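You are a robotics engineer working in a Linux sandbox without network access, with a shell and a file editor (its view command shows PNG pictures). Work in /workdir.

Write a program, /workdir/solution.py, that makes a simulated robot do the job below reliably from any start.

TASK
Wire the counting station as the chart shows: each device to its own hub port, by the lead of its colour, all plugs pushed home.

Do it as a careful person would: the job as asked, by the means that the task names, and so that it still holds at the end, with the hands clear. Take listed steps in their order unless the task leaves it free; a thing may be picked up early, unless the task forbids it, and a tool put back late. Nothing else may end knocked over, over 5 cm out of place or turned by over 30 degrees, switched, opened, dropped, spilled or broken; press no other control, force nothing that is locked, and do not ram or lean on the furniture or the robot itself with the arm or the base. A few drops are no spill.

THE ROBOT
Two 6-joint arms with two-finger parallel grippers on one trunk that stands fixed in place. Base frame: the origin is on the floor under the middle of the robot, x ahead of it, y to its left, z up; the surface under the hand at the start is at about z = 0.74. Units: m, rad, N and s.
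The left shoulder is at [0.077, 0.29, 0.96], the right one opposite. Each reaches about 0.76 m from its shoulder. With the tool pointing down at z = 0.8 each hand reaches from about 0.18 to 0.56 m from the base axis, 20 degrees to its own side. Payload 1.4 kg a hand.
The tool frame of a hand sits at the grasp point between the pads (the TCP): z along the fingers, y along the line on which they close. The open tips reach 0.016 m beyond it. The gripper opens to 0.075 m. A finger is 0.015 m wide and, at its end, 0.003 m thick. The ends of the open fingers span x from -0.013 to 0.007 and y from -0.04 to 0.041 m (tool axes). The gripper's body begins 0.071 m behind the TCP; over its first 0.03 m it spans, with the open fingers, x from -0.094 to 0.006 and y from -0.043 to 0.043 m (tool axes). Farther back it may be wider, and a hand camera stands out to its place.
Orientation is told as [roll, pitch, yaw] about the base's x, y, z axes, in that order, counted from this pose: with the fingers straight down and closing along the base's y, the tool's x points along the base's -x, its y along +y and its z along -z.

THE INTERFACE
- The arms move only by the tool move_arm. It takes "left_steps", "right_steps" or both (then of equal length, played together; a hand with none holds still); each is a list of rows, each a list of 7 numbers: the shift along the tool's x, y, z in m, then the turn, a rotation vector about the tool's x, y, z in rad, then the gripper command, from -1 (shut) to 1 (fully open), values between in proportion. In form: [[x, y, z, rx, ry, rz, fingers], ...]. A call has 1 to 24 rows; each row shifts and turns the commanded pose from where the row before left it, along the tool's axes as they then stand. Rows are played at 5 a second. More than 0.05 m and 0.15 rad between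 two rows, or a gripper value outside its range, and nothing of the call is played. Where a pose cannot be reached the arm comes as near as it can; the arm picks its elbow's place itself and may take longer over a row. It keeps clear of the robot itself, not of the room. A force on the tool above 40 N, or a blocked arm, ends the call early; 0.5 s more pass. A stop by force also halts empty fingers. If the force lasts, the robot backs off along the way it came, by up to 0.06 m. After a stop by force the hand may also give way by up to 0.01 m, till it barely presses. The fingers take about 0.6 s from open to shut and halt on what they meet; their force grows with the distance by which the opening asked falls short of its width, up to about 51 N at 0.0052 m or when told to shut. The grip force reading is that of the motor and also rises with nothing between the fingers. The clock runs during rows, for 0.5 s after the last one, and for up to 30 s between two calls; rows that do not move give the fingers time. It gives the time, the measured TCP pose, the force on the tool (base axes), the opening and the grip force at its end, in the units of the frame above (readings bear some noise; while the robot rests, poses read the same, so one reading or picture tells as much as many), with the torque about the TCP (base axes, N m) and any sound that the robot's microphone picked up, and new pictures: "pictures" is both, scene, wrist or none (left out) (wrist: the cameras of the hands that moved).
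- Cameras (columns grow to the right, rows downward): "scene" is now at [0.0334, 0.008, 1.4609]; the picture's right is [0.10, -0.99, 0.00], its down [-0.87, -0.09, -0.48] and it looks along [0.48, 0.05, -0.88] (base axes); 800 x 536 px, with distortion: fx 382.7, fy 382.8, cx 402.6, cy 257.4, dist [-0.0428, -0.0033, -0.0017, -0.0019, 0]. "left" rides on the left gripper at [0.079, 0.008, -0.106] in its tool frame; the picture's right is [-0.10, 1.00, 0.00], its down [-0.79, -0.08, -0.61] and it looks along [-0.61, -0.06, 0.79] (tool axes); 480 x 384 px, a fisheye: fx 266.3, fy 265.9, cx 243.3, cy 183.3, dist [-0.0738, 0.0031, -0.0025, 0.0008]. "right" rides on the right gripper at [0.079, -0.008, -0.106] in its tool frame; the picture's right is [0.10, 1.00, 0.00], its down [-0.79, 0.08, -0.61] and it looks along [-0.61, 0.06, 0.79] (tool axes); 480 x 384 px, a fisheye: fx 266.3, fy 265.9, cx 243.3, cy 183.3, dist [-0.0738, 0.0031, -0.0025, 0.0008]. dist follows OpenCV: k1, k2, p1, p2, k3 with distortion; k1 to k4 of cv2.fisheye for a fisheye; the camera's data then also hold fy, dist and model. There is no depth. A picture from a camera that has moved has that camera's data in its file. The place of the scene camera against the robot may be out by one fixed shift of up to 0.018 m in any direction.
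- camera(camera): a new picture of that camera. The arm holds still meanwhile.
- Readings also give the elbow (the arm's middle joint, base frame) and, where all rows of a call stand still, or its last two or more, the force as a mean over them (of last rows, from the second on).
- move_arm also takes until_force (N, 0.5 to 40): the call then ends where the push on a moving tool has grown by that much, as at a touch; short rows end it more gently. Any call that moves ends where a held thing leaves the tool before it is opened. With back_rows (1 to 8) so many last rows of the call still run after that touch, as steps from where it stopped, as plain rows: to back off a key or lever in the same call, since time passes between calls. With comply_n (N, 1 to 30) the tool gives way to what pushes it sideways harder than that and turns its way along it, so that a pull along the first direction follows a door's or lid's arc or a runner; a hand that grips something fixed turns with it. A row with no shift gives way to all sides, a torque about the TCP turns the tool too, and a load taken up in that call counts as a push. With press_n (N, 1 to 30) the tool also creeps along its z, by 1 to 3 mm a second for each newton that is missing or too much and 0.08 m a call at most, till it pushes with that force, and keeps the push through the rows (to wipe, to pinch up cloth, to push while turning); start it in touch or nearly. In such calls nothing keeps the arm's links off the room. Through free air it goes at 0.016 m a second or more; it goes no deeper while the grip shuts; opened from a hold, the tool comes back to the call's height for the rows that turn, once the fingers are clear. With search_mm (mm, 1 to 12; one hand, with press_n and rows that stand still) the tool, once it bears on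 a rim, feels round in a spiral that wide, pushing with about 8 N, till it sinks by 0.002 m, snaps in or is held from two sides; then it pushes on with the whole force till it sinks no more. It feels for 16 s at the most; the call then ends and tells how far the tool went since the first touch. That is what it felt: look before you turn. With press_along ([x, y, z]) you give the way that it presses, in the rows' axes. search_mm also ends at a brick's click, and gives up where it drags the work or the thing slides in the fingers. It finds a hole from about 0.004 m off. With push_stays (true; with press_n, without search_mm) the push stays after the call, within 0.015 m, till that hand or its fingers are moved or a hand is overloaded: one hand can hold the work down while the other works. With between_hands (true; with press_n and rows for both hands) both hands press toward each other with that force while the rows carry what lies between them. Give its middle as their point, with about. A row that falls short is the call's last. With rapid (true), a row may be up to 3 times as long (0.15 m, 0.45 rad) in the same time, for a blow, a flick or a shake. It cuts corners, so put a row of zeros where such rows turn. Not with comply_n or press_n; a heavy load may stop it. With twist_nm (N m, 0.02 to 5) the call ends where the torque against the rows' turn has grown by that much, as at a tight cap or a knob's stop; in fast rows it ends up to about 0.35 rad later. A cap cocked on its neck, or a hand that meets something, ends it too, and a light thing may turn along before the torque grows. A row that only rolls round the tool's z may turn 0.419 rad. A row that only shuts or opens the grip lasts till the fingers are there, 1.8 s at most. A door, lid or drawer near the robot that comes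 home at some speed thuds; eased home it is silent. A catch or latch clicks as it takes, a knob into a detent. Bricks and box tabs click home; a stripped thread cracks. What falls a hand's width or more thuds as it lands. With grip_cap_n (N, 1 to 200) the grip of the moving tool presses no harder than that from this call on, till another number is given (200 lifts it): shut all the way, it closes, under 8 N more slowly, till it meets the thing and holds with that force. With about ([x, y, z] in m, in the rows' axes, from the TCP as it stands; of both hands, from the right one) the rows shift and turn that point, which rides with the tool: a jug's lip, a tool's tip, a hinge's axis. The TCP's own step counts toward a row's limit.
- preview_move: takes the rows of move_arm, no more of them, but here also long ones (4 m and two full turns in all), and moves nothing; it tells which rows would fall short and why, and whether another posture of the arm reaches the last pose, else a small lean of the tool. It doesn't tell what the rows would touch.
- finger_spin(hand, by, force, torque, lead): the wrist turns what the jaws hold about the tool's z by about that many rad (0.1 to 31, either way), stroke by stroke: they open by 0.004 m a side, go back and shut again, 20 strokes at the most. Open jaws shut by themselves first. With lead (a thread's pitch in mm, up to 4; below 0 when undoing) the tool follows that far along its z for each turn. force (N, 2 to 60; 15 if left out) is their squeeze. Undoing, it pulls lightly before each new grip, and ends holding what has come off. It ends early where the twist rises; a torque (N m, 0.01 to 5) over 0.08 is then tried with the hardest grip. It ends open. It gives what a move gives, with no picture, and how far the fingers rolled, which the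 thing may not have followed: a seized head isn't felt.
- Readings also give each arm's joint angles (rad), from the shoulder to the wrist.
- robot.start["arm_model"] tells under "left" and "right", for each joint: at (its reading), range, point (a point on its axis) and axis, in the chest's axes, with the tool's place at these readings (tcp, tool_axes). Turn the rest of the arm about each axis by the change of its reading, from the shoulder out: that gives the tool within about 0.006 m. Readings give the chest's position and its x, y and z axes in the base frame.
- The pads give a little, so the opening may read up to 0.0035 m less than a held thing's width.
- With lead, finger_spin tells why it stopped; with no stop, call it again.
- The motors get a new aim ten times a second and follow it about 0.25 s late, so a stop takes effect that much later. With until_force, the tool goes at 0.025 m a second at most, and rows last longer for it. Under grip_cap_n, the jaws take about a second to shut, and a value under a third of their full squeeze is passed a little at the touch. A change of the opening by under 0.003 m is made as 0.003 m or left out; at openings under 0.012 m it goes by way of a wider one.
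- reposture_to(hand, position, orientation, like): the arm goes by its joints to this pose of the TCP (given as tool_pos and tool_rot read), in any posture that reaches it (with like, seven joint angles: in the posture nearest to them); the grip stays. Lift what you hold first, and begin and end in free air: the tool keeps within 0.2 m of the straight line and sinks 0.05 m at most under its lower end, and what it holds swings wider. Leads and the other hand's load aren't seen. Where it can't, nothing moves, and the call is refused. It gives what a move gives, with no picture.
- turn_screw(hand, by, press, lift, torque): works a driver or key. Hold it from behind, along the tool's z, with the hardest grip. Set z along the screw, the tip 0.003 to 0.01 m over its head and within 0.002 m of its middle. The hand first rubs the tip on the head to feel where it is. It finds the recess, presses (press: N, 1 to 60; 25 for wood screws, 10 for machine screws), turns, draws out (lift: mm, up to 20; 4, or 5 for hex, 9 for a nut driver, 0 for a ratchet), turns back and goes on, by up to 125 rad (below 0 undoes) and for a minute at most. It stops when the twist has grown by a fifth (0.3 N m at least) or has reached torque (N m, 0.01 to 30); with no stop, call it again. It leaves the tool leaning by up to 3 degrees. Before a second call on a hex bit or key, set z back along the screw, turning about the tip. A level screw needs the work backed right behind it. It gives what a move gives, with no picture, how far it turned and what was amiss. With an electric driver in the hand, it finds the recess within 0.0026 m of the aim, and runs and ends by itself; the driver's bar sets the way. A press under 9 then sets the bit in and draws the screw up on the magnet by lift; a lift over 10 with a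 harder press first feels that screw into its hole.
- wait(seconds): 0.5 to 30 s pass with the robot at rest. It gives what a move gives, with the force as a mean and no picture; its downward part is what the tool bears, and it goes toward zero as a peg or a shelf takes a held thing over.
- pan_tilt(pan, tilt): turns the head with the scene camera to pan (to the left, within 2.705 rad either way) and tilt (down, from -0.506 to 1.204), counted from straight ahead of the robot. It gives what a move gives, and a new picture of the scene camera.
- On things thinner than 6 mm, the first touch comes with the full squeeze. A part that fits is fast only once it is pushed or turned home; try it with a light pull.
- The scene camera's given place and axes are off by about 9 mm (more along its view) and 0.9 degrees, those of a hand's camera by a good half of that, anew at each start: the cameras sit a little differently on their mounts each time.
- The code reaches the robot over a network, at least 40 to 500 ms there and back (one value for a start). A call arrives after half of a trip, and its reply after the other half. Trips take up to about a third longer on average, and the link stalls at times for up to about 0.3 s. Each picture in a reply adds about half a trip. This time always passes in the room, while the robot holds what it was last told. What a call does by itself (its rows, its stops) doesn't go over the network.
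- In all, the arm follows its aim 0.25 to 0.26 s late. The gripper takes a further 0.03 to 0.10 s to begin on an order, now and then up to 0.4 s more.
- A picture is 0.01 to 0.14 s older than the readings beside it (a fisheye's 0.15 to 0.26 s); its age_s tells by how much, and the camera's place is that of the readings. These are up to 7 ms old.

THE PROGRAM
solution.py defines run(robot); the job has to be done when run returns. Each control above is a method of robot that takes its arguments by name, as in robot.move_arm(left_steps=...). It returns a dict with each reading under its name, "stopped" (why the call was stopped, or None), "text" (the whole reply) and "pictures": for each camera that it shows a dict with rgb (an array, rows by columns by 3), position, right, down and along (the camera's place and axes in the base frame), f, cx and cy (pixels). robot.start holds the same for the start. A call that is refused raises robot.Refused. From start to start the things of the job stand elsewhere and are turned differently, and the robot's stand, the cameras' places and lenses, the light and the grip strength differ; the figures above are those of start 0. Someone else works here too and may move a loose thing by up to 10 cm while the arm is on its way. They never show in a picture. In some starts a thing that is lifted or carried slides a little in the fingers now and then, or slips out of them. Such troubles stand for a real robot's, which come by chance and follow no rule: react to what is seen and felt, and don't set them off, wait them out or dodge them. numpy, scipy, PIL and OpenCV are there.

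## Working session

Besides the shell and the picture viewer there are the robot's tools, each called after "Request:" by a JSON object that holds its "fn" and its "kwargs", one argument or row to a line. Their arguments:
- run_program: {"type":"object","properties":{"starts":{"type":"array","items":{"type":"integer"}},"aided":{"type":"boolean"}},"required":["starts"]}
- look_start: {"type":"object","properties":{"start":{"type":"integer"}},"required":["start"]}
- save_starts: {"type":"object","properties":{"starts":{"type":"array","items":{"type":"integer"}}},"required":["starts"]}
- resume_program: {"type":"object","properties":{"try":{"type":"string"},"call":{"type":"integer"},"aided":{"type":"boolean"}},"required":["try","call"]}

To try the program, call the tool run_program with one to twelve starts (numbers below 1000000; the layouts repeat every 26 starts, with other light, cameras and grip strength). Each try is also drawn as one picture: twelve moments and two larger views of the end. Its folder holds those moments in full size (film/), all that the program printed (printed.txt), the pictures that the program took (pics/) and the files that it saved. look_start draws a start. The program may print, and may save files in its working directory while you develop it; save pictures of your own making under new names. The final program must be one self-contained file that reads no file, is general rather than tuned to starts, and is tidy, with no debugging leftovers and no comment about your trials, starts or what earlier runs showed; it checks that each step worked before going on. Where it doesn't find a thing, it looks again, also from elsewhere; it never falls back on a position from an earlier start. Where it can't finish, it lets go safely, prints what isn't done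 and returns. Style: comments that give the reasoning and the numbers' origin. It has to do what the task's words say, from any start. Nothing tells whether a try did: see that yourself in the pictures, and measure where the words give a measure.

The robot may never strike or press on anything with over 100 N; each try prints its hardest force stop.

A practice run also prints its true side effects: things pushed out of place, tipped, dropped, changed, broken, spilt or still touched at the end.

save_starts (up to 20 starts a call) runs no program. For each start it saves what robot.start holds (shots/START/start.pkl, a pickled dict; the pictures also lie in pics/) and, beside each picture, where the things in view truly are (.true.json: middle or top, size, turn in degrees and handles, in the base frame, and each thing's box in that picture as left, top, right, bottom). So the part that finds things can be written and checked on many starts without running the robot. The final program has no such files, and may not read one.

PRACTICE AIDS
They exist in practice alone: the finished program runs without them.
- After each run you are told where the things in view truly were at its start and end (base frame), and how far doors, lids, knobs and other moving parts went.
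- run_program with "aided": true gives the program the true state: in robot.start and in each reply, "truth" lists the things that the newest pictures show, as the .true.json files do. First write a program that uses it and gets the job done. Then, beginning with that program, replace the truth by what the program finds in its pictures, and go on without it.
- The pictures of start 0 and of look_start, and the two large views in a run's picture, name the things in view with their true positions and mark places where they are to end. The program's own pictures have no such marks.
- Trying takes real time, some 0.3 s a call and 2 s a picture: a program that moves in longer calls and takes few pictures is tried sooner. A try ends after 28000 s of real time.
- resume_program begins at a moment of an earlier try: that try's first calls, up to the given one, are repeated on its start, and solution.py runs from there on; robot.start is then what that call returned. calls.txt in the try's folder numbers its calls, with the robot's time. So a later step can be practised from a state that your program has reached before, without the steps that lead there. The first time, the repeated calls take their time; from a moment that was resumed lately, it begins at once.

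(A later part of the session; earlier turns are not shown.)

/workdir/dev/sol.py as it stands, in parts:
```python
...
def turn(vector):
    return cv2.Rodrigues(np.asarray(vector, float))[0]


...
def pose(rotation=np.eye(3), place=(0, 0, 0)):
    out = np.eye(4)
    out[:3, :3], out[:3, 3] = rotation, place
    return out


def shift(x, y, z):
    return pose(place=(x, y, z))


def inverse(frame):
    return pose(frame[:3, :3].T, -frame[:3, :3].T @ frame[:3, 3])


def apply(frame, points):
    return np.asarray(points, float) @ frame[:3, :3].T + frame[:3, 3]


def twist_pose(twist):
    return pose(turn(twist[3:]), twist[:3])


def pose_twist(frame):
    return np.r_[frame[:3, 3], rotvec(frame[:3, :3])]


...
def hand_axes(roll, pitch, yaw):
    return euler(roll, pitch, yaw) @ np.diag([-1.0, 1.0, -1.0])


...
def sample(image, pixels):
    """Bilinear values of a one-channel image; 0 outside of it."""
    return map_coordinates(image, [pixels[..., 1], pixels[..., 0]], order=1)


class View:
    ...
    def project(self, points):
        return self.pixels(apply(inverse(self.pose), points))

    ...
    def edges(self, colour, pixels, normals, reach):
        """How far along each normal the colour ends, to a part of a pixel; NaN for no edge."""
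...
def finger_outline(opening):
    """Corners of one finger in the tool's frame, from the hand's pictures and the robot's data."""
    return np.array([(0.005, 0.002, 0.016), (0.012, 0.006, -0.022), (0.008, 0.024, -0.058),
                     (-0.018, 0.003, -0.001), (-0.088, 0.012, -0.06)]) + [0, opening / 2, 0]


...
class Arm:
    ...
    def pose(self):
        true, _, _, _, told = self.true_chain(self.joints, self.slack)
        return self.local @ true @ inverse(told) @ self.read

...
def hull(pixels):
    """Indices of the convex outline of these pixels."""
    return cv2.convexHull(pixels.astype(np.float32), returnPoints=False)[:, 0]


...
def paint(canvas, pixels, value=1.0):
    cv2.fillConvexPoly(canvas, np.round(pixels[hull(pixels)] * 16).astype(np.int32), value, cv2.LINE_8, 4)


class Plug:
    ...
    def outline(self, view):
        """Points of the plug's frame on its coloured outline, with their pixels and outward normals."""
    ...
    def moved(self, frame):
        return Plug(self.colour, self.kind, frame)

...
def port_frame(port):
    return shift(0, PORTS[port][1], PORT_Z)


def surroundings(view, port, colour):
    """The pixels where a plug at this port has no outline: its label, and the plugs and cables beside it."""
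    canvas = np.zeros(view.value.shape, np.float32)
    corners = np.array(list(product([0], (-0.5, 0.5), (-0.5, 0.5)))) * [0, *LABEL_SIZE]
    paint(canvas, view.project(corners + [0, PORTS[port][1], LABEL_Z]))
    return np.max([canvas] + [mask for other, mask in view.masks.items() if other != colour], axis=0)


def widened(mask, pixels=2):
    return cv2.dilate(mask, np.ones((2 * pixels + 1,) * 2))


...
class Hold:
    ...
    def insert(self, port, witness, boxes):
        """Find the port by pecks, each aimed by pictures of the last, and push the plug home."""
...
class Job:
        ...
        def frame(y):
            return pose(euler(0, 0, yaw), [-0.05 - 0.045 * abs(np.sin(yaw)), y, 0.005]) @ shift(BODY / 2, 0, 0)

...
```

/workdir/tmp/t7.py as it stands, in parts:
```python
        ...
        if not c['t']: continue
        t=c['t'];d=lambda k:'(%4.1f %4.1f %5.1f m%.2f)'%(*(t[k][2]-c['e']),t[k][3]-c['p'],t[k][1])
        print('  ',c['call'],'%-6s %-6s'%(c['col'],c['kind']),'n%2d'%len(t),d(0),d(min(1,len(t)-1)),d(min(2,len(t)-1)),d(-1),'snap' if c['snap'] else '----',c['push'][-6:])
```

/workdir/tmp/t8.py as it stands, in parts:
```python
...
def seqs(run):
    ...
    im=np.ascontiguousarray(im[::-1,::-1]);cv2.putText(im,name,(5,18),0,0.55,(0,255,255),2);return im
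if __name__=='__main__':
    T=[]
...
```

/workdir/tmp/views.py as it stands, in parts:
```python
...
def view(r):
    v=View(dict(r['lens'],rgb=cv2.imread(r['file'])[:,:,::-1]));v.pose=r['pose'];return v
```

View /workdir/tmp/b.png

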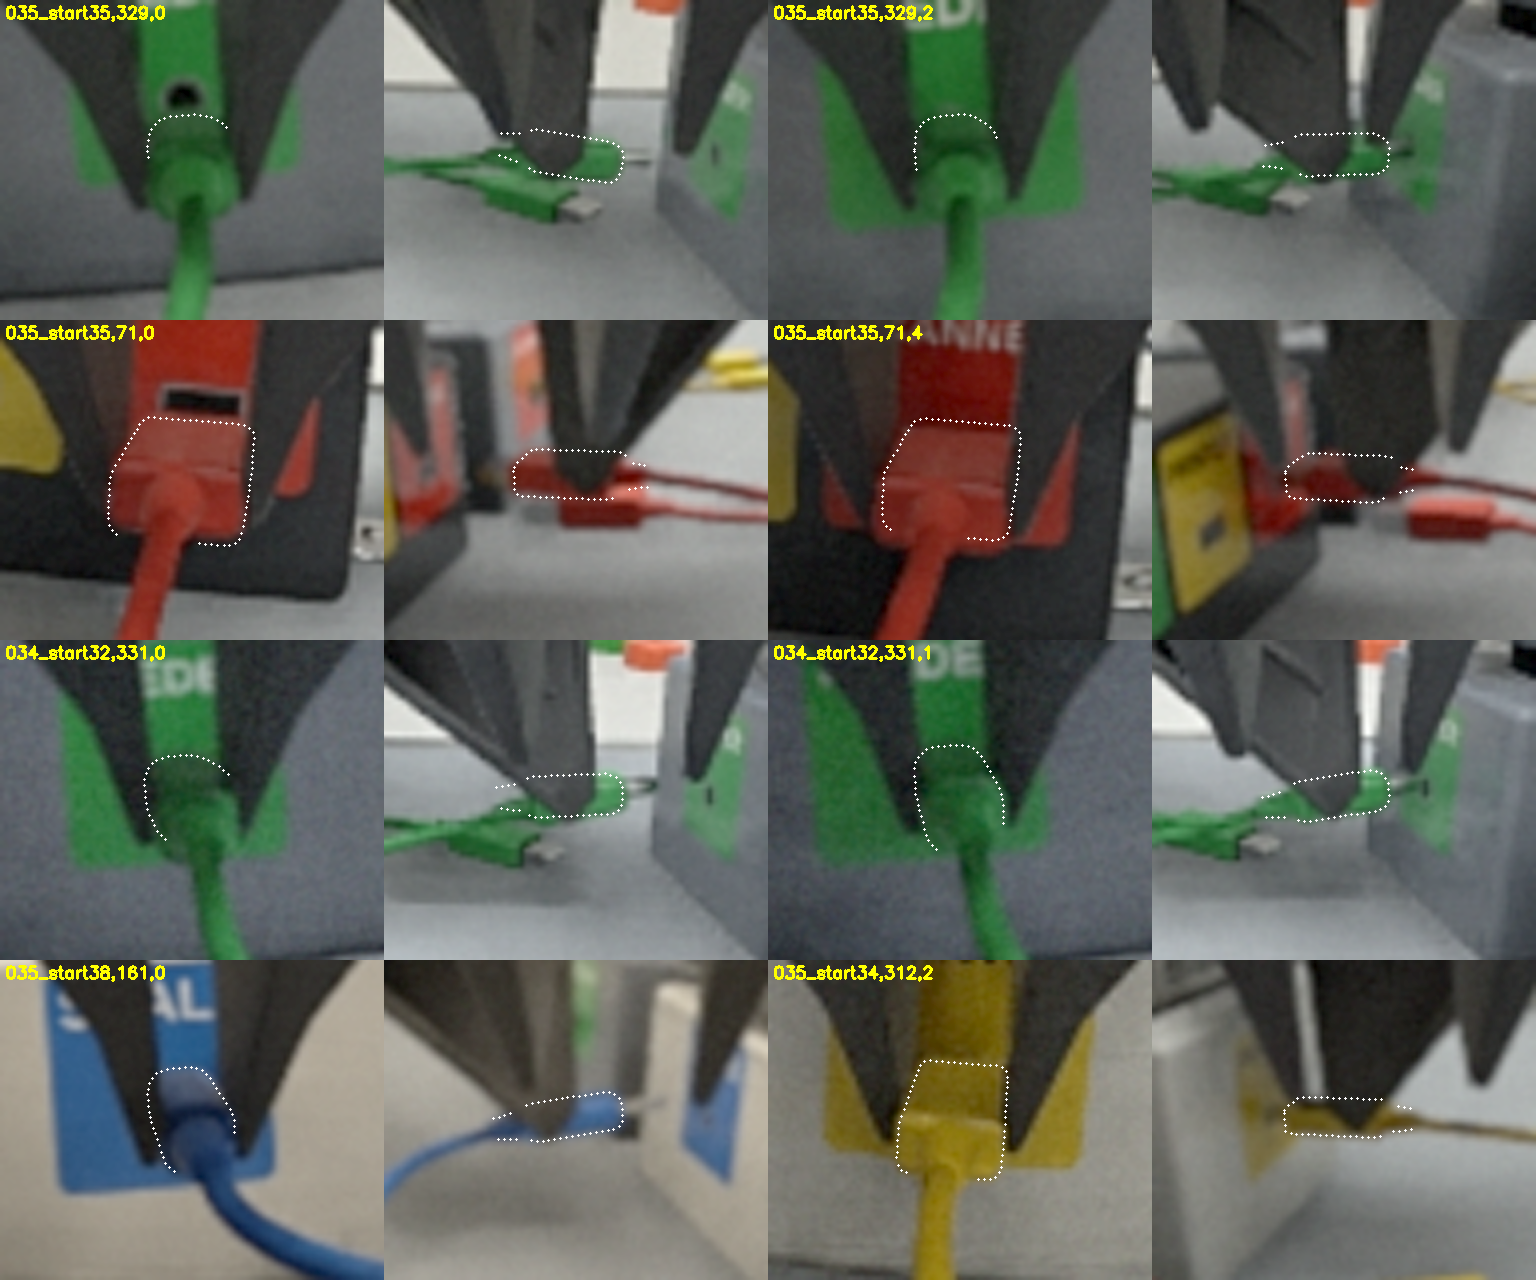

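```bash
cd /workdir; cat > tmp/t9.py <<'EOF'
import sys;sys.path.insert(0,'/workdir/tmp')
from t8 import *
def fmask(view,tool,width,sides):
    canvas=np.zeros(view.value.shape,np.float32)
    for side in sides:
        o=finger_outline(width);inner=o*[1,0,1]+[0,width/2,0]
        paint(canvas,view.project(apply(tool,np.r_[o,inner]*[1,side,1])))
    return canvas
def replay(col,kind,held,S,V,near,later,multi):
    out=[];plug=Plug(col,kind,np.eye(4))
    for k,((o,w),v) in enumerate(zip(S,V)):
        tool=w['holder'];plug.frame=tool@held
        s=np.sign(apply(inverse(tool),v.pose[:3,3])[1])
        hidden=widened(np.maximum(fmask(v,tool,w['width'],[s] if near else [1,-1]),surroundings(v,w['port'],col)),1)
        first=k<2
        spread=[0.002,0.0001,0.002,0.002,0.08,0.002] if first or not later else later
        def trial(x,z,angle):
            pads=plug.frame@shift(HELD_AT,0,0)@pose(turn([0,angle,0]),[x,0,z])
            return plug.moved(pads@shift(-HELD_AT,0,0)).fit(v,spread,(3,2,2),pads,hidden)
        p=trial(0,0,0);trust=np.clip((p.match-0.45)/0.35,0,1)
        if p.match<0.7:
            slid=max((trial(*s) for s in product((0,-0.005,0.005) if k==0 or multi else (0,),(0,-0.004,0.004),(0,-0.25,0.25))),key=lambda o:o.match)
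            if slid.match>max(0.65,p.match+0.15): p,trust=slid,1
        p.frame=plug.frame@twist_pose(trust*pose_twist(inverse(plug.frame)@p.frame))
        plug=p;held=inverse(tool)@p.frame
        out.append((held,p.match,apply(inverse(port_frame(w['port']))@p.frame,[p.shape.tip,0,0]),p.frame.copy()))
    return out
VAR={'old':(0,None,1),'near':(1,None,1),'new':(1,[0.0003,0.0001,0.001,0.002,0.04,0.002],0)}
if __name__=='__main__':
  for run in sys.argv[1:]:
    print(run)
    for c,((col,kind,held),S) in seqs(run).items():
        S=S[:9];V=[view(w) for o,w in S];e0=apply(inverse(held),FINGER_END)*1000
        P=lambda h:np.degrees(Rotation.from_matrix(h[:3,:3]).as_euler('xyz'))[1]
        line='%4d %-6s %-6s'%(c,col,kind)
        for name,v in VAR.items():
            o=replay(col,kind,held,S,V,*v)
            f=lambda r:'%4.1f %4.1f %5.1f m%.2f'%(*(apply(inverse(r[0]),FINGER_END)*1000-e0)[::2],P(r[0])-P(held),r[1])
            line+=' | (%s)(%s) z%4.1f'%(f(o[0]),f(o[-1]),o[-1][2][2]*1000)
        print(line,flush=True)
EOF
(python3 tmp/t9.py 034_start26 034_start29 034_start31 034_start32 > tmp/o1.txt 2>&1 &  python3 tmp/t9.py 035_start34 035_start35 035_start38 035_start57 > tmp/o2.txt 2>&1; wait); cat tmp/o1.txt tmp/o2.txt
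```

```text
034_start26
  75 red    flat   | ( 0.1  0.3   0.5 m0.58)(-0.9  0.1  -0.8 m0.75) z-0.7 | ( 0.1  0.3   0.5 m0.58)(-0.9  0.1  -0.8 m0.75) z-0.7 | ( 0.1  0.3   0.5 m0.58)(-0.8  0.2   0.3 m0.80) z-0.3
 102 red    square | (-0.8  0.2  -0.8 m0.65)(-2.9  0.6  -2.2 m0.82) z-0.5 | (-0.8  0.2  -0.8 m0.65)(-2.9  0.6  -2.2 m0.82) z-0.5 | (-0.8  0.2  -0.8 m0.65)(-2.0  0.3  -3.0 m0.76) z-0.6
 132 blue   flat   | (-0.5 -0.5   0.5 m0.89)(-0.4 -0.1  -1.0 m0.92) z-0.1 | (-0.5 -0.5   0.5 m0.89)(-0.4 -0.1  -1.0 m0.92) z-0.1 | (-0.5 -0.5   0.5 m0.89)(-0.5 -0.1  -1.1 m0.92) z-0.1
 163 blue   jack   | (-4.5  0.1   0.4 m0.84)(-5.3  0.9  -0.3 m0.88) z-0.9 | (-4.5  0.1   0.4 m0.84)(-5.3  0.9  -0.3 m0.88) z-0.9 | (-4.5  0.1   0.4 m0.84)(-4.6  0.8  -0.4 m0.87) z-0.9
 235 yellow slim   | (-0.8  0.6  -0.1 m0.85)(-3.2  0.8  -0.1 m0.78) z-0.7 | (-0.8  0.6  -0.1 m0.85)(-3.2  0.8  -0.1 m0.78) z-0.7 | (-0.8  0.6  -0.1 m0.85)(-1.2  0.8  -0.5 m0.75) z-0.8
 262 yellow flat   | ( 0.3  0.0   0.1 m0.79)(-1.7  0.1  -0.1 m0.69) z 0.4 | ( 0.3  0.0   0.1 m0.79)(-1.7  0.1  -0.1 m0.69) z 0.4 | ( 0.3  0.0   0.1 m0.79)(-0.9  0.1  -0.3 m0.69) z 0.3
 352 green  barrel | (-2.1 -1.1  -4.4 m0.82)(-1.1 -0.7  -3.9 m0.57) z-0.7 | (-2.1 -1.1  -4.4 m0.82)(-1.1 -0.7  -3.9 m0.57) z-0.7 | (-2.1 -1.1  -4.4 m0.82)(-2.0 -0.6  -3.6 m0.64) z-0.6
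 379 green  flat   | ( 1.9 -0.4   1.9 m0.66)( 3.1 -0.0  -1.5 m0.72) z-1.4 | ( 1.9 -0.4   1.9 m0.66)( 3.1 -0.0  -1.5 m0.72) z-1.4 | ( 1.9 -0.4   1.9 m0.66)( 3.2 -0.5  -0.1 m0.74) z-0.3
034_start29
  76 red    flat   | (-0.1 -0.4  -0.8 m0.73)(-0.7 -0.6  -1.5 m0.81) z 0.1 | (-0.1 -0.4  -0.8 m0.73)(-0.7 -0.6  -1.5 m0.81) z 0.1 | (-0.1 -0.4  -0.8 m0.73)(-0.5 -0.6  -1.5 m0.82) z 0.2
 104 red    square | (-1.5  0.0  -1.4 m0.93)(-2.6  0.9  -4.4 m0.80) z-1.0 | (-1.5  0.0  -1.4 m0.93)(-2.6  0.9  -4.4 m0.80) z-1.0 | (-1.5  0.0  -1.4 m0.93)(-1.9  0.7  -3.9 m0.81) z-0.5
 136 blue   flat   | (-1.9  0.2   0.8 m0.92)(-2.6  0.8   0.4 m0.72) z-0.7 | (-1.9  0.2   0.8 m0.92)(-2.6  0.8   0.4 m0.72) z-0.7 | (-1.9  0.2   0.8 m0.92)(-2.5  0.7   0.6 m0.77) z-0.6
 163 blue   jack   | (-1.9  0.2  -0.9 m0.83)(-2.2  0.6  -1.8 m0.70) z-0.8 | (-1.9  0.2  -0.9 m0.83)(-2.2  0.6  -1.8 m0.70) z-0.8 | (-1.9  0.2  -0.9 m0.83)(-2.7  0.6  -1.5 m0.69) z-0.7
 234 yellow slim   | (-3.3  1.4   0.1 m0.84)(-5.2  1.4  -0.2 m0.79) z-0.3 | (-3.3  1.4   0.1 m0.84)(-5.2  1.4  -0.2 m0.79) z-0.3 | (-3.3  1.4   0.1 m0.84)(-3.7  1.3  -0.5 m0.75) z-0.4
 260 yellow flat   | (-0.8  0.1   0.4 m0.91)(-2.7  0.2   1.3 m0.83) z 0.7 | (-0.8  0.1   0.4 m0.91)(-2.7  0.2   1.3 m0.83) z 0.7 | (-0.8  0.1   0.4 m0.91)(-2.3  0.2   0.6 m0.87) z 0.3
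 308 green  barrel | (-0.1  0.0  -1.4 m0.71)( 0.9  0.3  -3.1 m0.66) z-0.8 | (-0.1  0.0  -1.4 m0.71)( 0.9  0.3  -3.1 m0.66) z-0.8 | (-0.1  0.0  -1.4 m0.71)( 0.2  0.4  -2.2 m0.64) z-0.4
 356 green  flat   | ( 1.0 -1.1   0.1 m0.79)( 0.5 -0.4  -2.1 m0.87) z-1.0 | ( 1.0 -1.1   0.1 m0.79)( 0.5 -0.4  -2.1 m0.87) z-1.0 | ( 1.0 -1.1   0.1 m0.79)( 0.4 -0.5  -1.5 m0.87) z-0.6
034_start31
  75 red    flat   | (-0.3 -0.0   0.2 m0.55)(-3.3 -0.5  -0.9 m0.80) z 0.1 | (-0.3 -0.0   0.2 m0.55)(-3.3 -0.5  -0.9 m0.80) z 0.1 | (-0.3 -0.0   0.2 m0.55)(-1.9 -0.3  -0.2 m0.67) z 0.2
 102 red    square | ( 0.6 -0.3  -3.1 m0.86)(-0.2  0.1  -4.5 m0.76) z-0.7 | ( 0.6 -0.3  -3.1 m0.86)(-0.2  0.1  -4.5 m0.76) z-0.7 | ( 0.6 -0.3  -3.1 m0.86)( 0.5  0.0  -4.4 m0.78) z-0.5
 134 blue   flat   | (-2.4  0.9   2.6 m0.91)(-3.4  1.2   2.0 m0.90) z-0.6 | (-2.4  0.9   2.6 m0.91)(-3.4  1.2   2.0 m0.90) z-0.6 | (-2.4  0.9   2.6 m0.91)(-3.7  1.2   2.4 m0.92) z-0.4
 170 blue   jack   | (-3.1  2.2   2.1 m0.87)(-2.5  2.3   0.5 m0.88) z 0.2 | (-3.1  2.2   2.1 m0.87)(-2.5  2.3   0.5 m0.88) z 0.2 | (-3.1  2.2   2.1 m0.87)(-2.5  2.3   0.8 m0.87) z 0.4
 244 yellow slim   | (-3.3  0.8  -2.5 m0.76)(-7.3  1.9  -6.6 m0.06) z 6.1 | (-3.3  0.8  -2.5 m0.76)(-7.3  1.9  -6.6 m0.06) z 6.1 | (-3.3  0.8  -2.5 m0.76)(-3.9  1.7  -5.9 m0.07) z 6.8
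 284 yellow flat   | (-2.1  0.1  -0.2 m0.85)(-2.8  0.4   0.0 m0.91) z-0.2 | (-2.1  0.1  -0.2 m0.85)(-2.8  0.4   0.0 m0.91) z-0.2 | (-2.1  0.1  -0.2 m0.85)(-3.0  0.4  -0.0 m0.91) z-0.2
 429 green  barrel | (-0.4  1.3   1.4 m0.77)(-2.0  1.8   1.6 m0.64) z-1.2 | (-0.4  1.3   1.4 m0.77)(-2.0  1.8   1.6 m0.64) z-1.2 | (-0.4  1.3   1.4 m0.77)(-1.4  1.8   1.7 m0.68) z-1.1
034_start32
  72 red    flat   | ( 0.0  0.1  -0.0 m0.59)(-1.9  0.3  -0.4 m0.54) z-0.2 | ( 0.0  0.1  -0.0 m0.59)(-1.9  0.3  -0.4 m0.54) z-0.2 | ( 0.0  0.1  -0.0 m0.59)(-0.0  0.1  -0.0 m0.45) z 0.2
 101 red    square | ( 0.5 -0.1   0.2 m0.72)(-2.1  0.5  -1.1 m0.69) z-0.5 | ( 0.5 -0.1   0.2 m0.72)(-2.1  0.5  -1.1 m0.69) z-0.5 | ( 0.5 -0.1   0.2 m0.72)(-0.1  0.4  -1.2 m0.60) z-0.5
 131 blue   flat   | (-1.7 -0.4  -2.2 m0.91)(-1.0  0.2  -2.0 m0.90) z-0.5 | (-1.7 -0.4  -2.2 m0.91)(-1.0  0.2  -2.0 m0.90) z-0.5 | (-1.7 -0.4  -2.2 m0.91)(-1.4  0.3  -2.0 m0.87) z-0.6
 158 blue   jack   | (-2.4 -1.1  -0.1 m0.87)(-1.9 -0.8  -1.0 m0.88) z-0.8 | (-2.4 -1.1  -0.1 m0.87)(-1.9 -0.8  -1.0 m0.88) z-0.8 | (-2.4 -1.1  -0.1 m0.87)(-2.3 -0.8  -0.9 m0.88) z-0.7
 229 yellow slim   | (-1.6  0.8  -1.4 m0.76)(-7.7  1.4   0.7 m0.71) z-0.1 | (-1.6  0.8  -1.4 m0.76)(-7.7  1.4   0.7 m0.71) z-0.1 | (-1.6  0.8  -1.4 m0.76)(-1.6  0.9  -2.1 m0.63) z-0.7
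 259 yellow flat   | (-1.8  0.3   1.5 m0.76)(-4.3  0.5   1.0 m0.68) z 0.5 | (-1.8  0.3   1.5 m0.76)(-4.3  0.5   1.0 m0.68) z 0.5 | (-1.8  0.3   1.5 m0.76)(-2.2  0.3   0.3 m0.69) z 0.3
 331 green  barrel | (-1.1  0.4   1.5 m0.59)(-2.5  2.4  10.2 m0.67) z-0.4 | (-1.1  0.4   1.5 m0.59)(-2.5  2.4  10.2 m0.67) z-0.4 | (-1.1  0.4   1.5 m0.59)(-2.9  2.4  10.4 m0.67) z-0.3
 357 green  flat   | ( 2.4 -1.6  -2.5 m0.86)( 1.3 -1.5  -0.3 m0.86) z 1.5 | ( 2.4 -1.6  -2.5 m0.86)( 1.3 -1.5  -0.3 m0.86) z 1.5 | ( 2.4 -1.6  -2.5 m0.86)( 1.9 -1.5  -1.1 m0.74) z 1.1
035_start34
 116 red    flat   | (-0.1  0.1  -0.1 m0.48)(-1.1  0.3  -2.8 m0.62) z-0.6 | (-0.1  0.1  -0.1 m0.48)(-1.1  0.3  -2.8 m0.62) z-0.6 | (-0.1  0.1  -0.1 m0.48)(-1.0  0.3  -2.1 m0.61) z-0.3
 145 red    square | (-1.6 -1.0   0.2 m0.71)(-4.1 -2.4   1.2 m0.84) z 0.3 | (-1.6 -1.0   0.2 m0.71)(-4.1 -2.4   1.2 m0.84) z 0.3 | (-1.6 -1.0   0.2 m0.71)(-2.9 -2.0  -0.7 m0.71) z-1.3
 200 blue   flat   | (-0.1  0.7   0.9 m0.91)(-0.4  1.1  -0.1 m0.89) z-0.2 | (-0.1  0.7   0.9 m0.91)(-0.4  1.1  -0.1 m0.89) z-0.2 | (-0.1  0.7   0.9 m0.91)(-0.4  1.1  -0.0 m0.90) z-0.1
 236 blue   jack   | (-1.8 -0.6  -0.6 m0.86)(-0.8 -0.3  -1.4 m0.83) z-0.5 | (-1.8 -0.6  -0.6 m0.86)(-0.8 -0.3  -1.4 m0.83) z-0.5 | (-1.8 -0.6  -0.6 m0.86)(-1.7 -0.2  -1.1 m0.80) z-0.4
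 312 yellow slim   | (-2.2  0.8  -0.2 m0.77)(-4.0  0.9  -0.8 m0.76) z-0.6 | (-2.2  0.8  -0.2 m0.77)(-4.0  0.9  -0.8 m0.76) z-0.6 | (-2.2  0.8  -0.2 m0.77)(-2.9  0.9  -1.0 m0.70) z-0.6
 339 yellow flat   | (-0.2  0.3   0.6 m0.80)(-2.0  0.3  -0.7 m0.82) z-3.6 | (-0.2  0.3   0.6 m0.80)(-2.0  0.3  -0.7 m0.82) z-3.6 | (-0.2  0.3   0.6 m0.80)(-1.7  0.3  -0.9 m0.77) z-3.7
 408 green  barrel | (-1.3  0.0  -1.3 m0.78)(-0.9  0.4  -1.6 m0.69) z-1.0 | (-1.3  0.0  -1.3 m0.78)(-0.9  0.4  -1.6 m0.69) z-1.0 | (-1.3  0.0  -1.3 m0.78)(-1.7  0.4  -1.4 m0.62) z-0.9
 435 green  flat   | ( 1.3 -0.4  -0.5 m0.90)( 1.0 -0.1  -0.9 m0.86) z 3.9 | ( 1.3 -0.4  -0.5 m0.90)( 1.0 -0.1  -0.9 m0.86) z 3.9 | ( 1.3 -0.4  -0.5 m0.90)( 1.0 -0.1  -0.9 m0.85) z 3.9
035_start35
  71 red    flat   | (-0.7 -0.0   1.1 m0.59)(-12.8  2.4  11.2 m0.79) z 1.6 | (-0.7 -0.0   1.1 m0.59)(-12.8  2.4  11.2 m0.79) z 1.6 | (-0.7 -0.0   1.1 m0.59)(-1.4 -1.0   0.6 m0.42) z-2.3
 119 red    square | (-0.4  0.3  -0.3 m0.73)(-2.0  0.4  -0.5 m0.85) z 0.2 | (-0.4  0.3  -0.3 m0.73)(-2.0  0.4  -0.5 m0.85) z 0.2 | (-0.4  0.3  -0.3 m0.73)(-0.7  0.3  -1.1 m0.73) z-0.1
 151 blue   flat   | (-2.3  0.0  -1.7 m0.89)(-2.7  0.5  -0.8 m0.70) z-0.1 | (-2.3  0.0  -1.7 m0.89)(-2.7  0.5  -0.8 m0.70) z-0.1 | (-2.3  0.0  -1.7 m0.89)(-2.8  0.5  -0.9 m0.70) z-0.2
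 177 blue   jack   | (-5.1 -0.2   2.5 m0.80)(-4.4  0.0   0.3 m0.72) z-0.7 | (-5.1 -0.2   2.5 m0.80)(-4.4  0.0   0.3 m0.72) z-0.7 | (-5.1 -0.2   2.5 m0.80)(-4.8 -0.0   0.5 m0.76) z-0.6
 249 yellow slim   | (-2.3  0.9  -0.4 m0.87)(-4.3  0.9  -0.6 m0.79) z-0.6 | (-2.3  0.9  -0.4 m0.87)(-4.3  0.9  -0.6 m0.79) z-0.6 | (-2.3  0.9  -0.4 m0.87)(-2.9  0.8  -0.3 m0.74) z-0.4
 276 yellow flat   | (-2.1  0.7   1.3 m0.87)(-3.7  0.7  -0.6 m0.89) z-0.0 | (-2.1  0.7   1.3 m0.87)(-3.7  0.7  -0.6 m0.89) z-0.0 | (-2.1  0.7   1.3 m0.87)(-2.6  0.7  -0.9 m0.82) z-0.2
 329 green  barrel | (-1.6 -1.9 -10.0 m0.75)(-1.6 -1.6  -8.9 m0.37) z-0.5 | (-1.6 -1.9 -10.0 m0.75)(-1.6 -1.6  -8.9 m0.37) z-0.5 | (-1.6 -1.9 -10.0 m0.75)(-1.6 -1.6  -8.9 m0.35) z-0.5
 412 green  barrel | (-3.6 -0.4   0.5 m0.73)(-3.4 -0.3  -0.6 m0.53) z-0.9 | (-3.6 -0.4   0.5 m0.73)(-3.4 -0.3  -0.6 m0.53) z-0.9 | (-3.6 -0.4   0.5 m0.73)(-3.4 -0.3  -0.3 m0.52) z-0.7
 442 green  flat   | ( 0.9 -1.0  -1.5 m0.82)( 0.1 -0.6  -0.8 m0.70) z 0.7 | ( 0.9 -1.0  -1.5 m0.82)( 0.1 -0.6  -0.8 m0.70) z 0.7 | ( 0.9 -1.0  -1.5 m0.82)( 0.5 -0.6  -1.0 m0.74) z 0.6
035_start38
  76 red    flat   | (-2.1  0.5  -0.4 m0.72)(-8.3  1.2   1.6 m0.83) z 0.1 | (-2.1  0.5  -0.4 m0.72)(-8.3  1.2   1.6 m0.83) z 0.1 | (-2.1  0.5  -0.4 m0.72)(-2.9  0.8  -0.1 m0.66) z-0.3
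 102 red    square | (-0.2 -1.1  -0.8 m0.81)(-1.2 -0.5  -2.4 m0.54) z-0.2 | (-0.2 -1.1  -0.8 m0.81)(-1.2 -0.5  -2.4 m0.54) z-0.2 | (-0.2 -1.1  -0.8 m0.81)(-0.5 -0.6  -2.3 m0.56) z-0.1
 134 blue   flat   | (-2.9 -0.1  -0.8 m0.86)(-3.0  0.2  -0.7 m0.86) z-0.9 | (-2.9 -0.1  -0.8 m0.86)(-3.0  0.2  -0.7 m0.86) z-0.9 | (-2.9 -0.1  -0.8 m0.86)(-3.8  0.0  -0.1 m0.81) z-0.4
 161 blue   jack   | (-5.0  1.6   8.1 m0.85)(-5.3  1.9   8.7 m0.87) z-0.3 | (-5.0  1.6   8.1 m0.85)(-5.3  1.9   8.7 m0.87) z-0.3 | (-5.0  1.6   8.1 m0.85)(-5.9  1.9   8.9 m0.85) z-0.2
 230 yellow slim   | (-4.4  0.8  -0.5 m0.87)(-6.2  1.3  -1.1 m0.89) z-0.7 | (-4.4  0.8  -0.5 m0.87)(-6.2  1.3  -1.1 m0.89) z-0.7 | (-4.4  0.8  -0.5 m0.87)(-5.1  1.2  -1.1 m0.80) z-0.6
 257 yellow flat   | (-4.9  0.4   0.3 m0.85)(-6.9  0.8  -0.5 m0.92) z-0.2 | (-4.9  0.4   0.3 m0.85)(-6.9  0.8  -0.5 m0.92) z-0.2 | (-4.9  0.4   0.3 m0.85)(-5.8  0.7  -0.6 m0.84) z-0.2
 326 green  barrel | (-2.6  0.6  -1.9 m0.76)(-3.7  0.5  -0.7 m0.74) z-0.1 | (-2.6  0.6  -1.9 m0.76)(-3.7  0.5  -0.7 m0.74) z-0.1 | (-2.6  0.6  -1.9 m0.76)(-4.0  0.5  -0.8 m0.78) z-0.2
 357 green  flat   | (-0.8  0.5   2.6 m0.88)(-4.5  1.5   4.0 m0.81) z 2.2 | (-0.8  0.5   2.6 m0.88)(-4.5  1.5   4.0 m0.81) z 2.2 | (-0.8  0.5   2.6 m0.88)(-2.1  1.2   3.3 m0.72) z 2.0
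 399 green  flat   | ( 0.5 -0.3   0.8 m0.83)(-0.7  0.2  -0.1 m0.69) z-0.3 | ( 0.5 -0.3   0.8 m0.83)(-0.7  0.2  -0.1 m0.69) z-0.3 | ( 0.5 -0.3   0.8 m0.83)( 0.1  0.1   0.2 m0.59) z-0.1
035_start57
  78 red    flat   | (-0.4  0.3   0.0 m0.57)(-2.1  0.7  -1.3 m0.69) z-0.1 | (-0.4  0.3   0.0 m0.57)(-2.1  0.7  -1.3 m0.69) z-0.1 | (-0.4  0.3   0.0 m0.57)(-0.4  0.7  -0.2 m0.61) z 0.4
 105 red    square | (-1.0 -0.2  -0.7 m0.80)(-2.0  0.2  -3.4 m0.65) z-1.1 | (-1.0 -0.2  -0.7 m0.80)(-2.0  0.2  -3.4 m0.65) z-1.1 | (-1.0 -0.2  -0.7 m0.80)(-1.6  0.1  -3.1 m0.69) z-0.9
 137 blue   flat   | (-1.3 -0.2   0.2 m0.91)(-1.5 -0.2   0.6 m0.81) z-0.1 | (-1.3 -0.2   0.2 m0.91)(-1.5 -0.2   0.6 m0.81) z-0.1 | (-1.3 -0.2   0.2 m0.91)(-2.2 -0.2   1.1 m0.83) z 0.1
 170 blue   jack   | (-3.9  1.7   0.6 m0.88)(-3.9  1.7   0.9 m0.86) z-0.1 | (-3.9  1.7   0.6 m0.88)(-3.9  1.7   0.9 m0.86) z-0.1 | (-3.9  1.7   0.6 m0.88)(-3.7  1.7   0.9 m0.86) z-0.1
 241 yellow slim   | (-3.0  0.3  -1.2 m0.79)(-4.7  0.5  -2.1 m0.70) z-0.2 | (-3.0  0.3  -1.2 m0.79)(-4.7  0.5  -2.1 m0.70) z-0.2 | (-3.0  0.3  -1.2 m0.79)(-2.7  0.4  -2.4 m0.65) z-0.3
 270 yellow flat   | (-1.6 -0.1  -0.1 m0.92)(-3.9  0.2  -1.6 m0.89) z-0.1 | (-1.6 -0.1  -0.1 m0.92)(-3.9  0.2  -1.6 m0.89) z-0.1 | (-1.6 -0.1  -0.1 m0.92)(-3.0  0.2  -1.7 m0.95) z-0.1
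 483 green  barrel | (-0.2  0.3   1.9 m0.71)(-0.7 -0.0   1.5 m0.58) z-0.2 | (-0.2  0.3   1.9 m0.71)(-0.7 -0.0   1.5 m0.58) z-0.2 | (-0.2  0.3   1.9 m0.71)(-0.7 -0.0   1.4 m0.59) z-0.2
```

```bash
cd /workdir; cat > tmp/t10.py <<'EOF'
import sys;sys.path.insert(0,'/workdir/tmp')
from t9 import *
T=[]
for a in sys.argv[1:]:
    run,c,k=a.split(',');(col,kind,held),S=seqs(run)[int(c)];o,w=S[int(k)];v=view(w);tool=w['holder']
    hidden=widened(np.maximum(fmask(v,tool,w['width'],[1,-1]),surroundings(v,w['port'],col)),1)
    plug=Plug(col,kind,tool@held);spread=[0.002,0.0001,0.002,0.002,0.08,0.002]
    def trial(x,z,angle):
        pads=plug.frame@shift(HELD_AT,0,0)@pose(turn([0,angle,0]),[x,0,z])
        return plug.moved(pads@shift(-HELD_AT,0,0)).fit(v,spread,(3,2,2),pads,hidden)
    F=[trial(*s) for s in product((0,-0.005,0.005),(0,-0.004,0.004),(0,-0.25,0.25))]
    for p in F: print(a,'%.2f'%p.match,(pose_twist(inverse(plug.frame@shift(HELD_AT,0,0))@p.frame@shift(HELD_AT,0,0))*[1000,1000,1000,57,57,57]).round(1)[[0,2,4]])
    for p in (plug,F[0],max(F,key=lambda p:p.match)):
        Z=9;W,H=58,40;u=v.project(plug.middle);x0,y0=int(u[0]-W/2),int(u[1]-H/2)
        im=cv2.resize(v.lens['rgb'][y0:y0+H,x0:x0+W,::-1].copy(),None,fx=Z,fy=Z,interpolation=cv2.INTER_CUBIC);im=(255*(im/255.)**0.7).astype(np.uint8)
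        pts,px,n=p.outline(v);f=v.edges(col,px,n,3);sh=sample(hidden,px)<0.5
        g=lambda q:tuple(np.round((q-[x0,y0]+0.5)*Z-0.5).astype(int))
        for q,nn,ff,s in zip(px,n,f,sh):
            cv2.circle(im,g(q),2,(255,255,255) if s else (0,0,255),-1)
            if s and np.isfinite(ff): cv2.circle(im,g(q+nn*ff),2,(255,0,255),-1)
        T.append(im[::-1,::-1])
cv2.imwrite('/workdir/tmp/b.png',np.vstack([np.hstack(T[i:i+3]) for i in range(0,len(T),3)]))
EOF
python3 tmp/t10.py 035_start35,329,0 034_start32,331,0 035_start35,71,0 | sort | uniq | awk '$2>0.55'
```

```text
034_start32,331,0 0.59 [ 2.4 -1.1 -3.6]
034_start32,331,0 0.61 [  2.6  -2.4 -10.1]
034_start32,331,0 0.61 [  2.6  -2.4 -10.2]
034_start32,331,0 0.61 [  2.8  -2.3 -10.1]
034_start32,331,0 0.62 [  2.7  -2.4 -10.3]
034_start32,331,0 0.62 [  2.7  -2.5 -10.5]
034_start32,331,0 0.62 [ 2.6 -1.  -3.5]
034_start32,331,0 0.62 [ 2.8 -2.1 -8.2]
034_start32,331,0 0.63 [ 2.6 -2.3 -9.2]
034_start32,331,0 0.63 [ 2.7 -0.1  0.1]
034_start32,331,0 0.65 [ 2.4 -0.1  0. ]
035_start35,329,0 0.56 [2.1 0.1 3.6]
035_start35,329,0 0.57 [ 2.3 -1.3 -1.8]
035_start35,329,0 0.58 [ 2.3 -0.4  1.4]
035_start35,329,0 0.59 [2.3 0.1 3.8]
035_start35,329,0 0.64 [ 2.5  2.  12.5]
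035_start35,329,0 0.68 [ 2.7  2.  12.7]
035_start35,329,0 0.68 [2.4 1.3 9.7]
035_start35,329,0 0.75 [2.6 1.3 9.9]
035_start35,71,0 0.57 [ 1.4 -0.  -4.2]
035_start35,71,0 0.57 [ 1.8  0.7 -0.4]
035_start35,71,0 0.57 [ 2.1 -0.3 -5.3]
035_start35,71,0 0.58 [ 1.8  3.1 10.2]
035_start35,71,0 0.59 [ 1.5  0.3 -2.1]
035_start35,71,0 0.59 [ 1.6  0.1 -2.9]
035_start35,71,0 0.61 [ 2.4  3.1 11. ]
```

View /workdir/tmp/b.png

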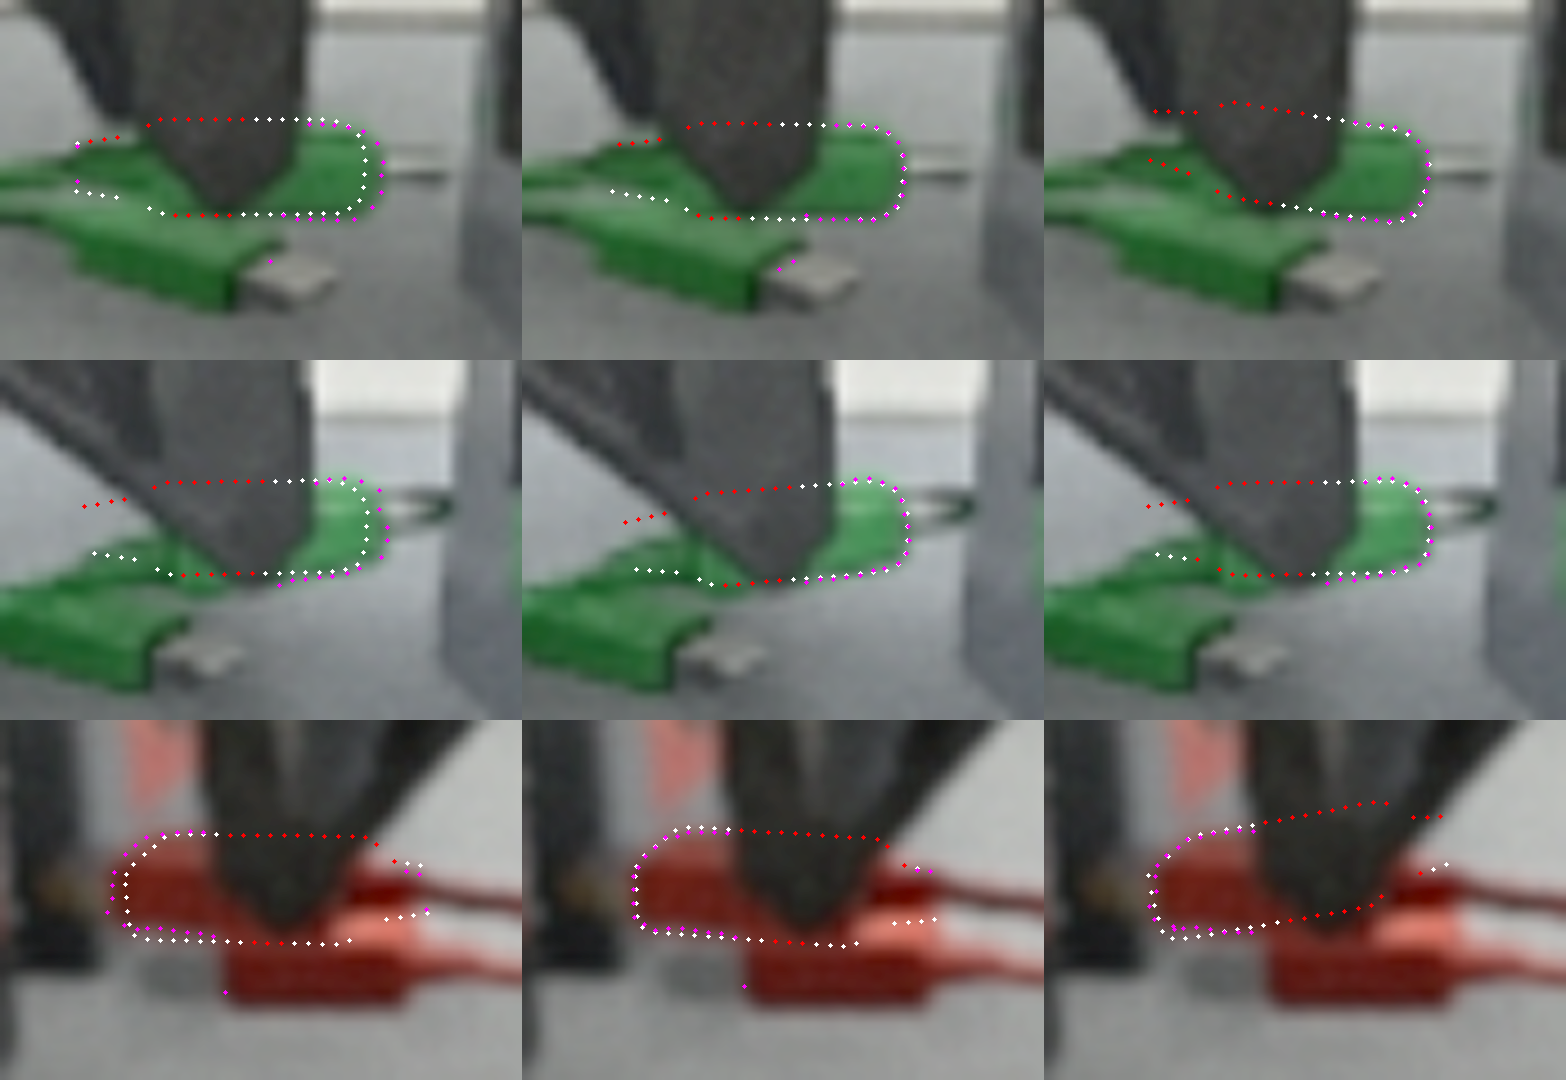

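```bash
cd /workdir; cat > tmp/t11.py <<'EOF'
import sys;sys.path.insert(0,'/workdir/tmp')
from t9 import *
T=[]
for run in sys.argv[1:]:
  for c,((col,kind,held),S) in list(seqs(run).items())[:8]:
    o,w=S[0];v=view(w);tool=w['holder']
    s=np.sign(apply(inverse(tool),v.pose[:3,3])[1])
    R=hand_axes(0,-0.7,0);Z=0.00025
    a,b=np.meshgrid(np.arange(-0.024,0.024,Z),np.arange(0.04,-0.008,-Z))
    P=np.stack([a,0*a,b],-1)@R+FINGER_END;P[...,1]=s*(w['width']/2+0.002)
    u=v.project(apply(tool,P)).astype(np.float32)
    im=cv2.remap(v.lens['rgb'],u[...,0],u[...,1],cv2.INTER_CUBIC)[:,:,::-1];im=(255*(im/255.)**0.6).astype(np.uint8).copy()
    q=(finger_outline(0)-FINGER_END)@R.T;q=np.c_[(q[:,0]+0.024)/Z,(0.04-q[:,2])/Z]
    cv2.polylines(im,[np.round(q[hull(q)]).astype(np.int32)],True,(0,255,255),1)
    dx=(apply(inverse(inverse(tool)@w['plug'][2]),FINGER_END)-apply(inverse(held),FINGER_END))[0]*1000
    cv2.putText(im,'%s %s %.1f'%(run[-2:],o['side'][0],dx),(3,14),0,0.5,(255,255,255),1);T.append(im)
  while len(T)%8: T.append(T[0]*0)
cv2.imwrite('/workdir/tmp/b.png',np.vstack([np.hstack(T[i:i+8]) for i in range(0,len(T),8)]))
EOF
python3 tmp/t11.py 034_start26 034_start29 034_start32 035_start34 035_start35 035_start38
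```

```text
(no output)
```

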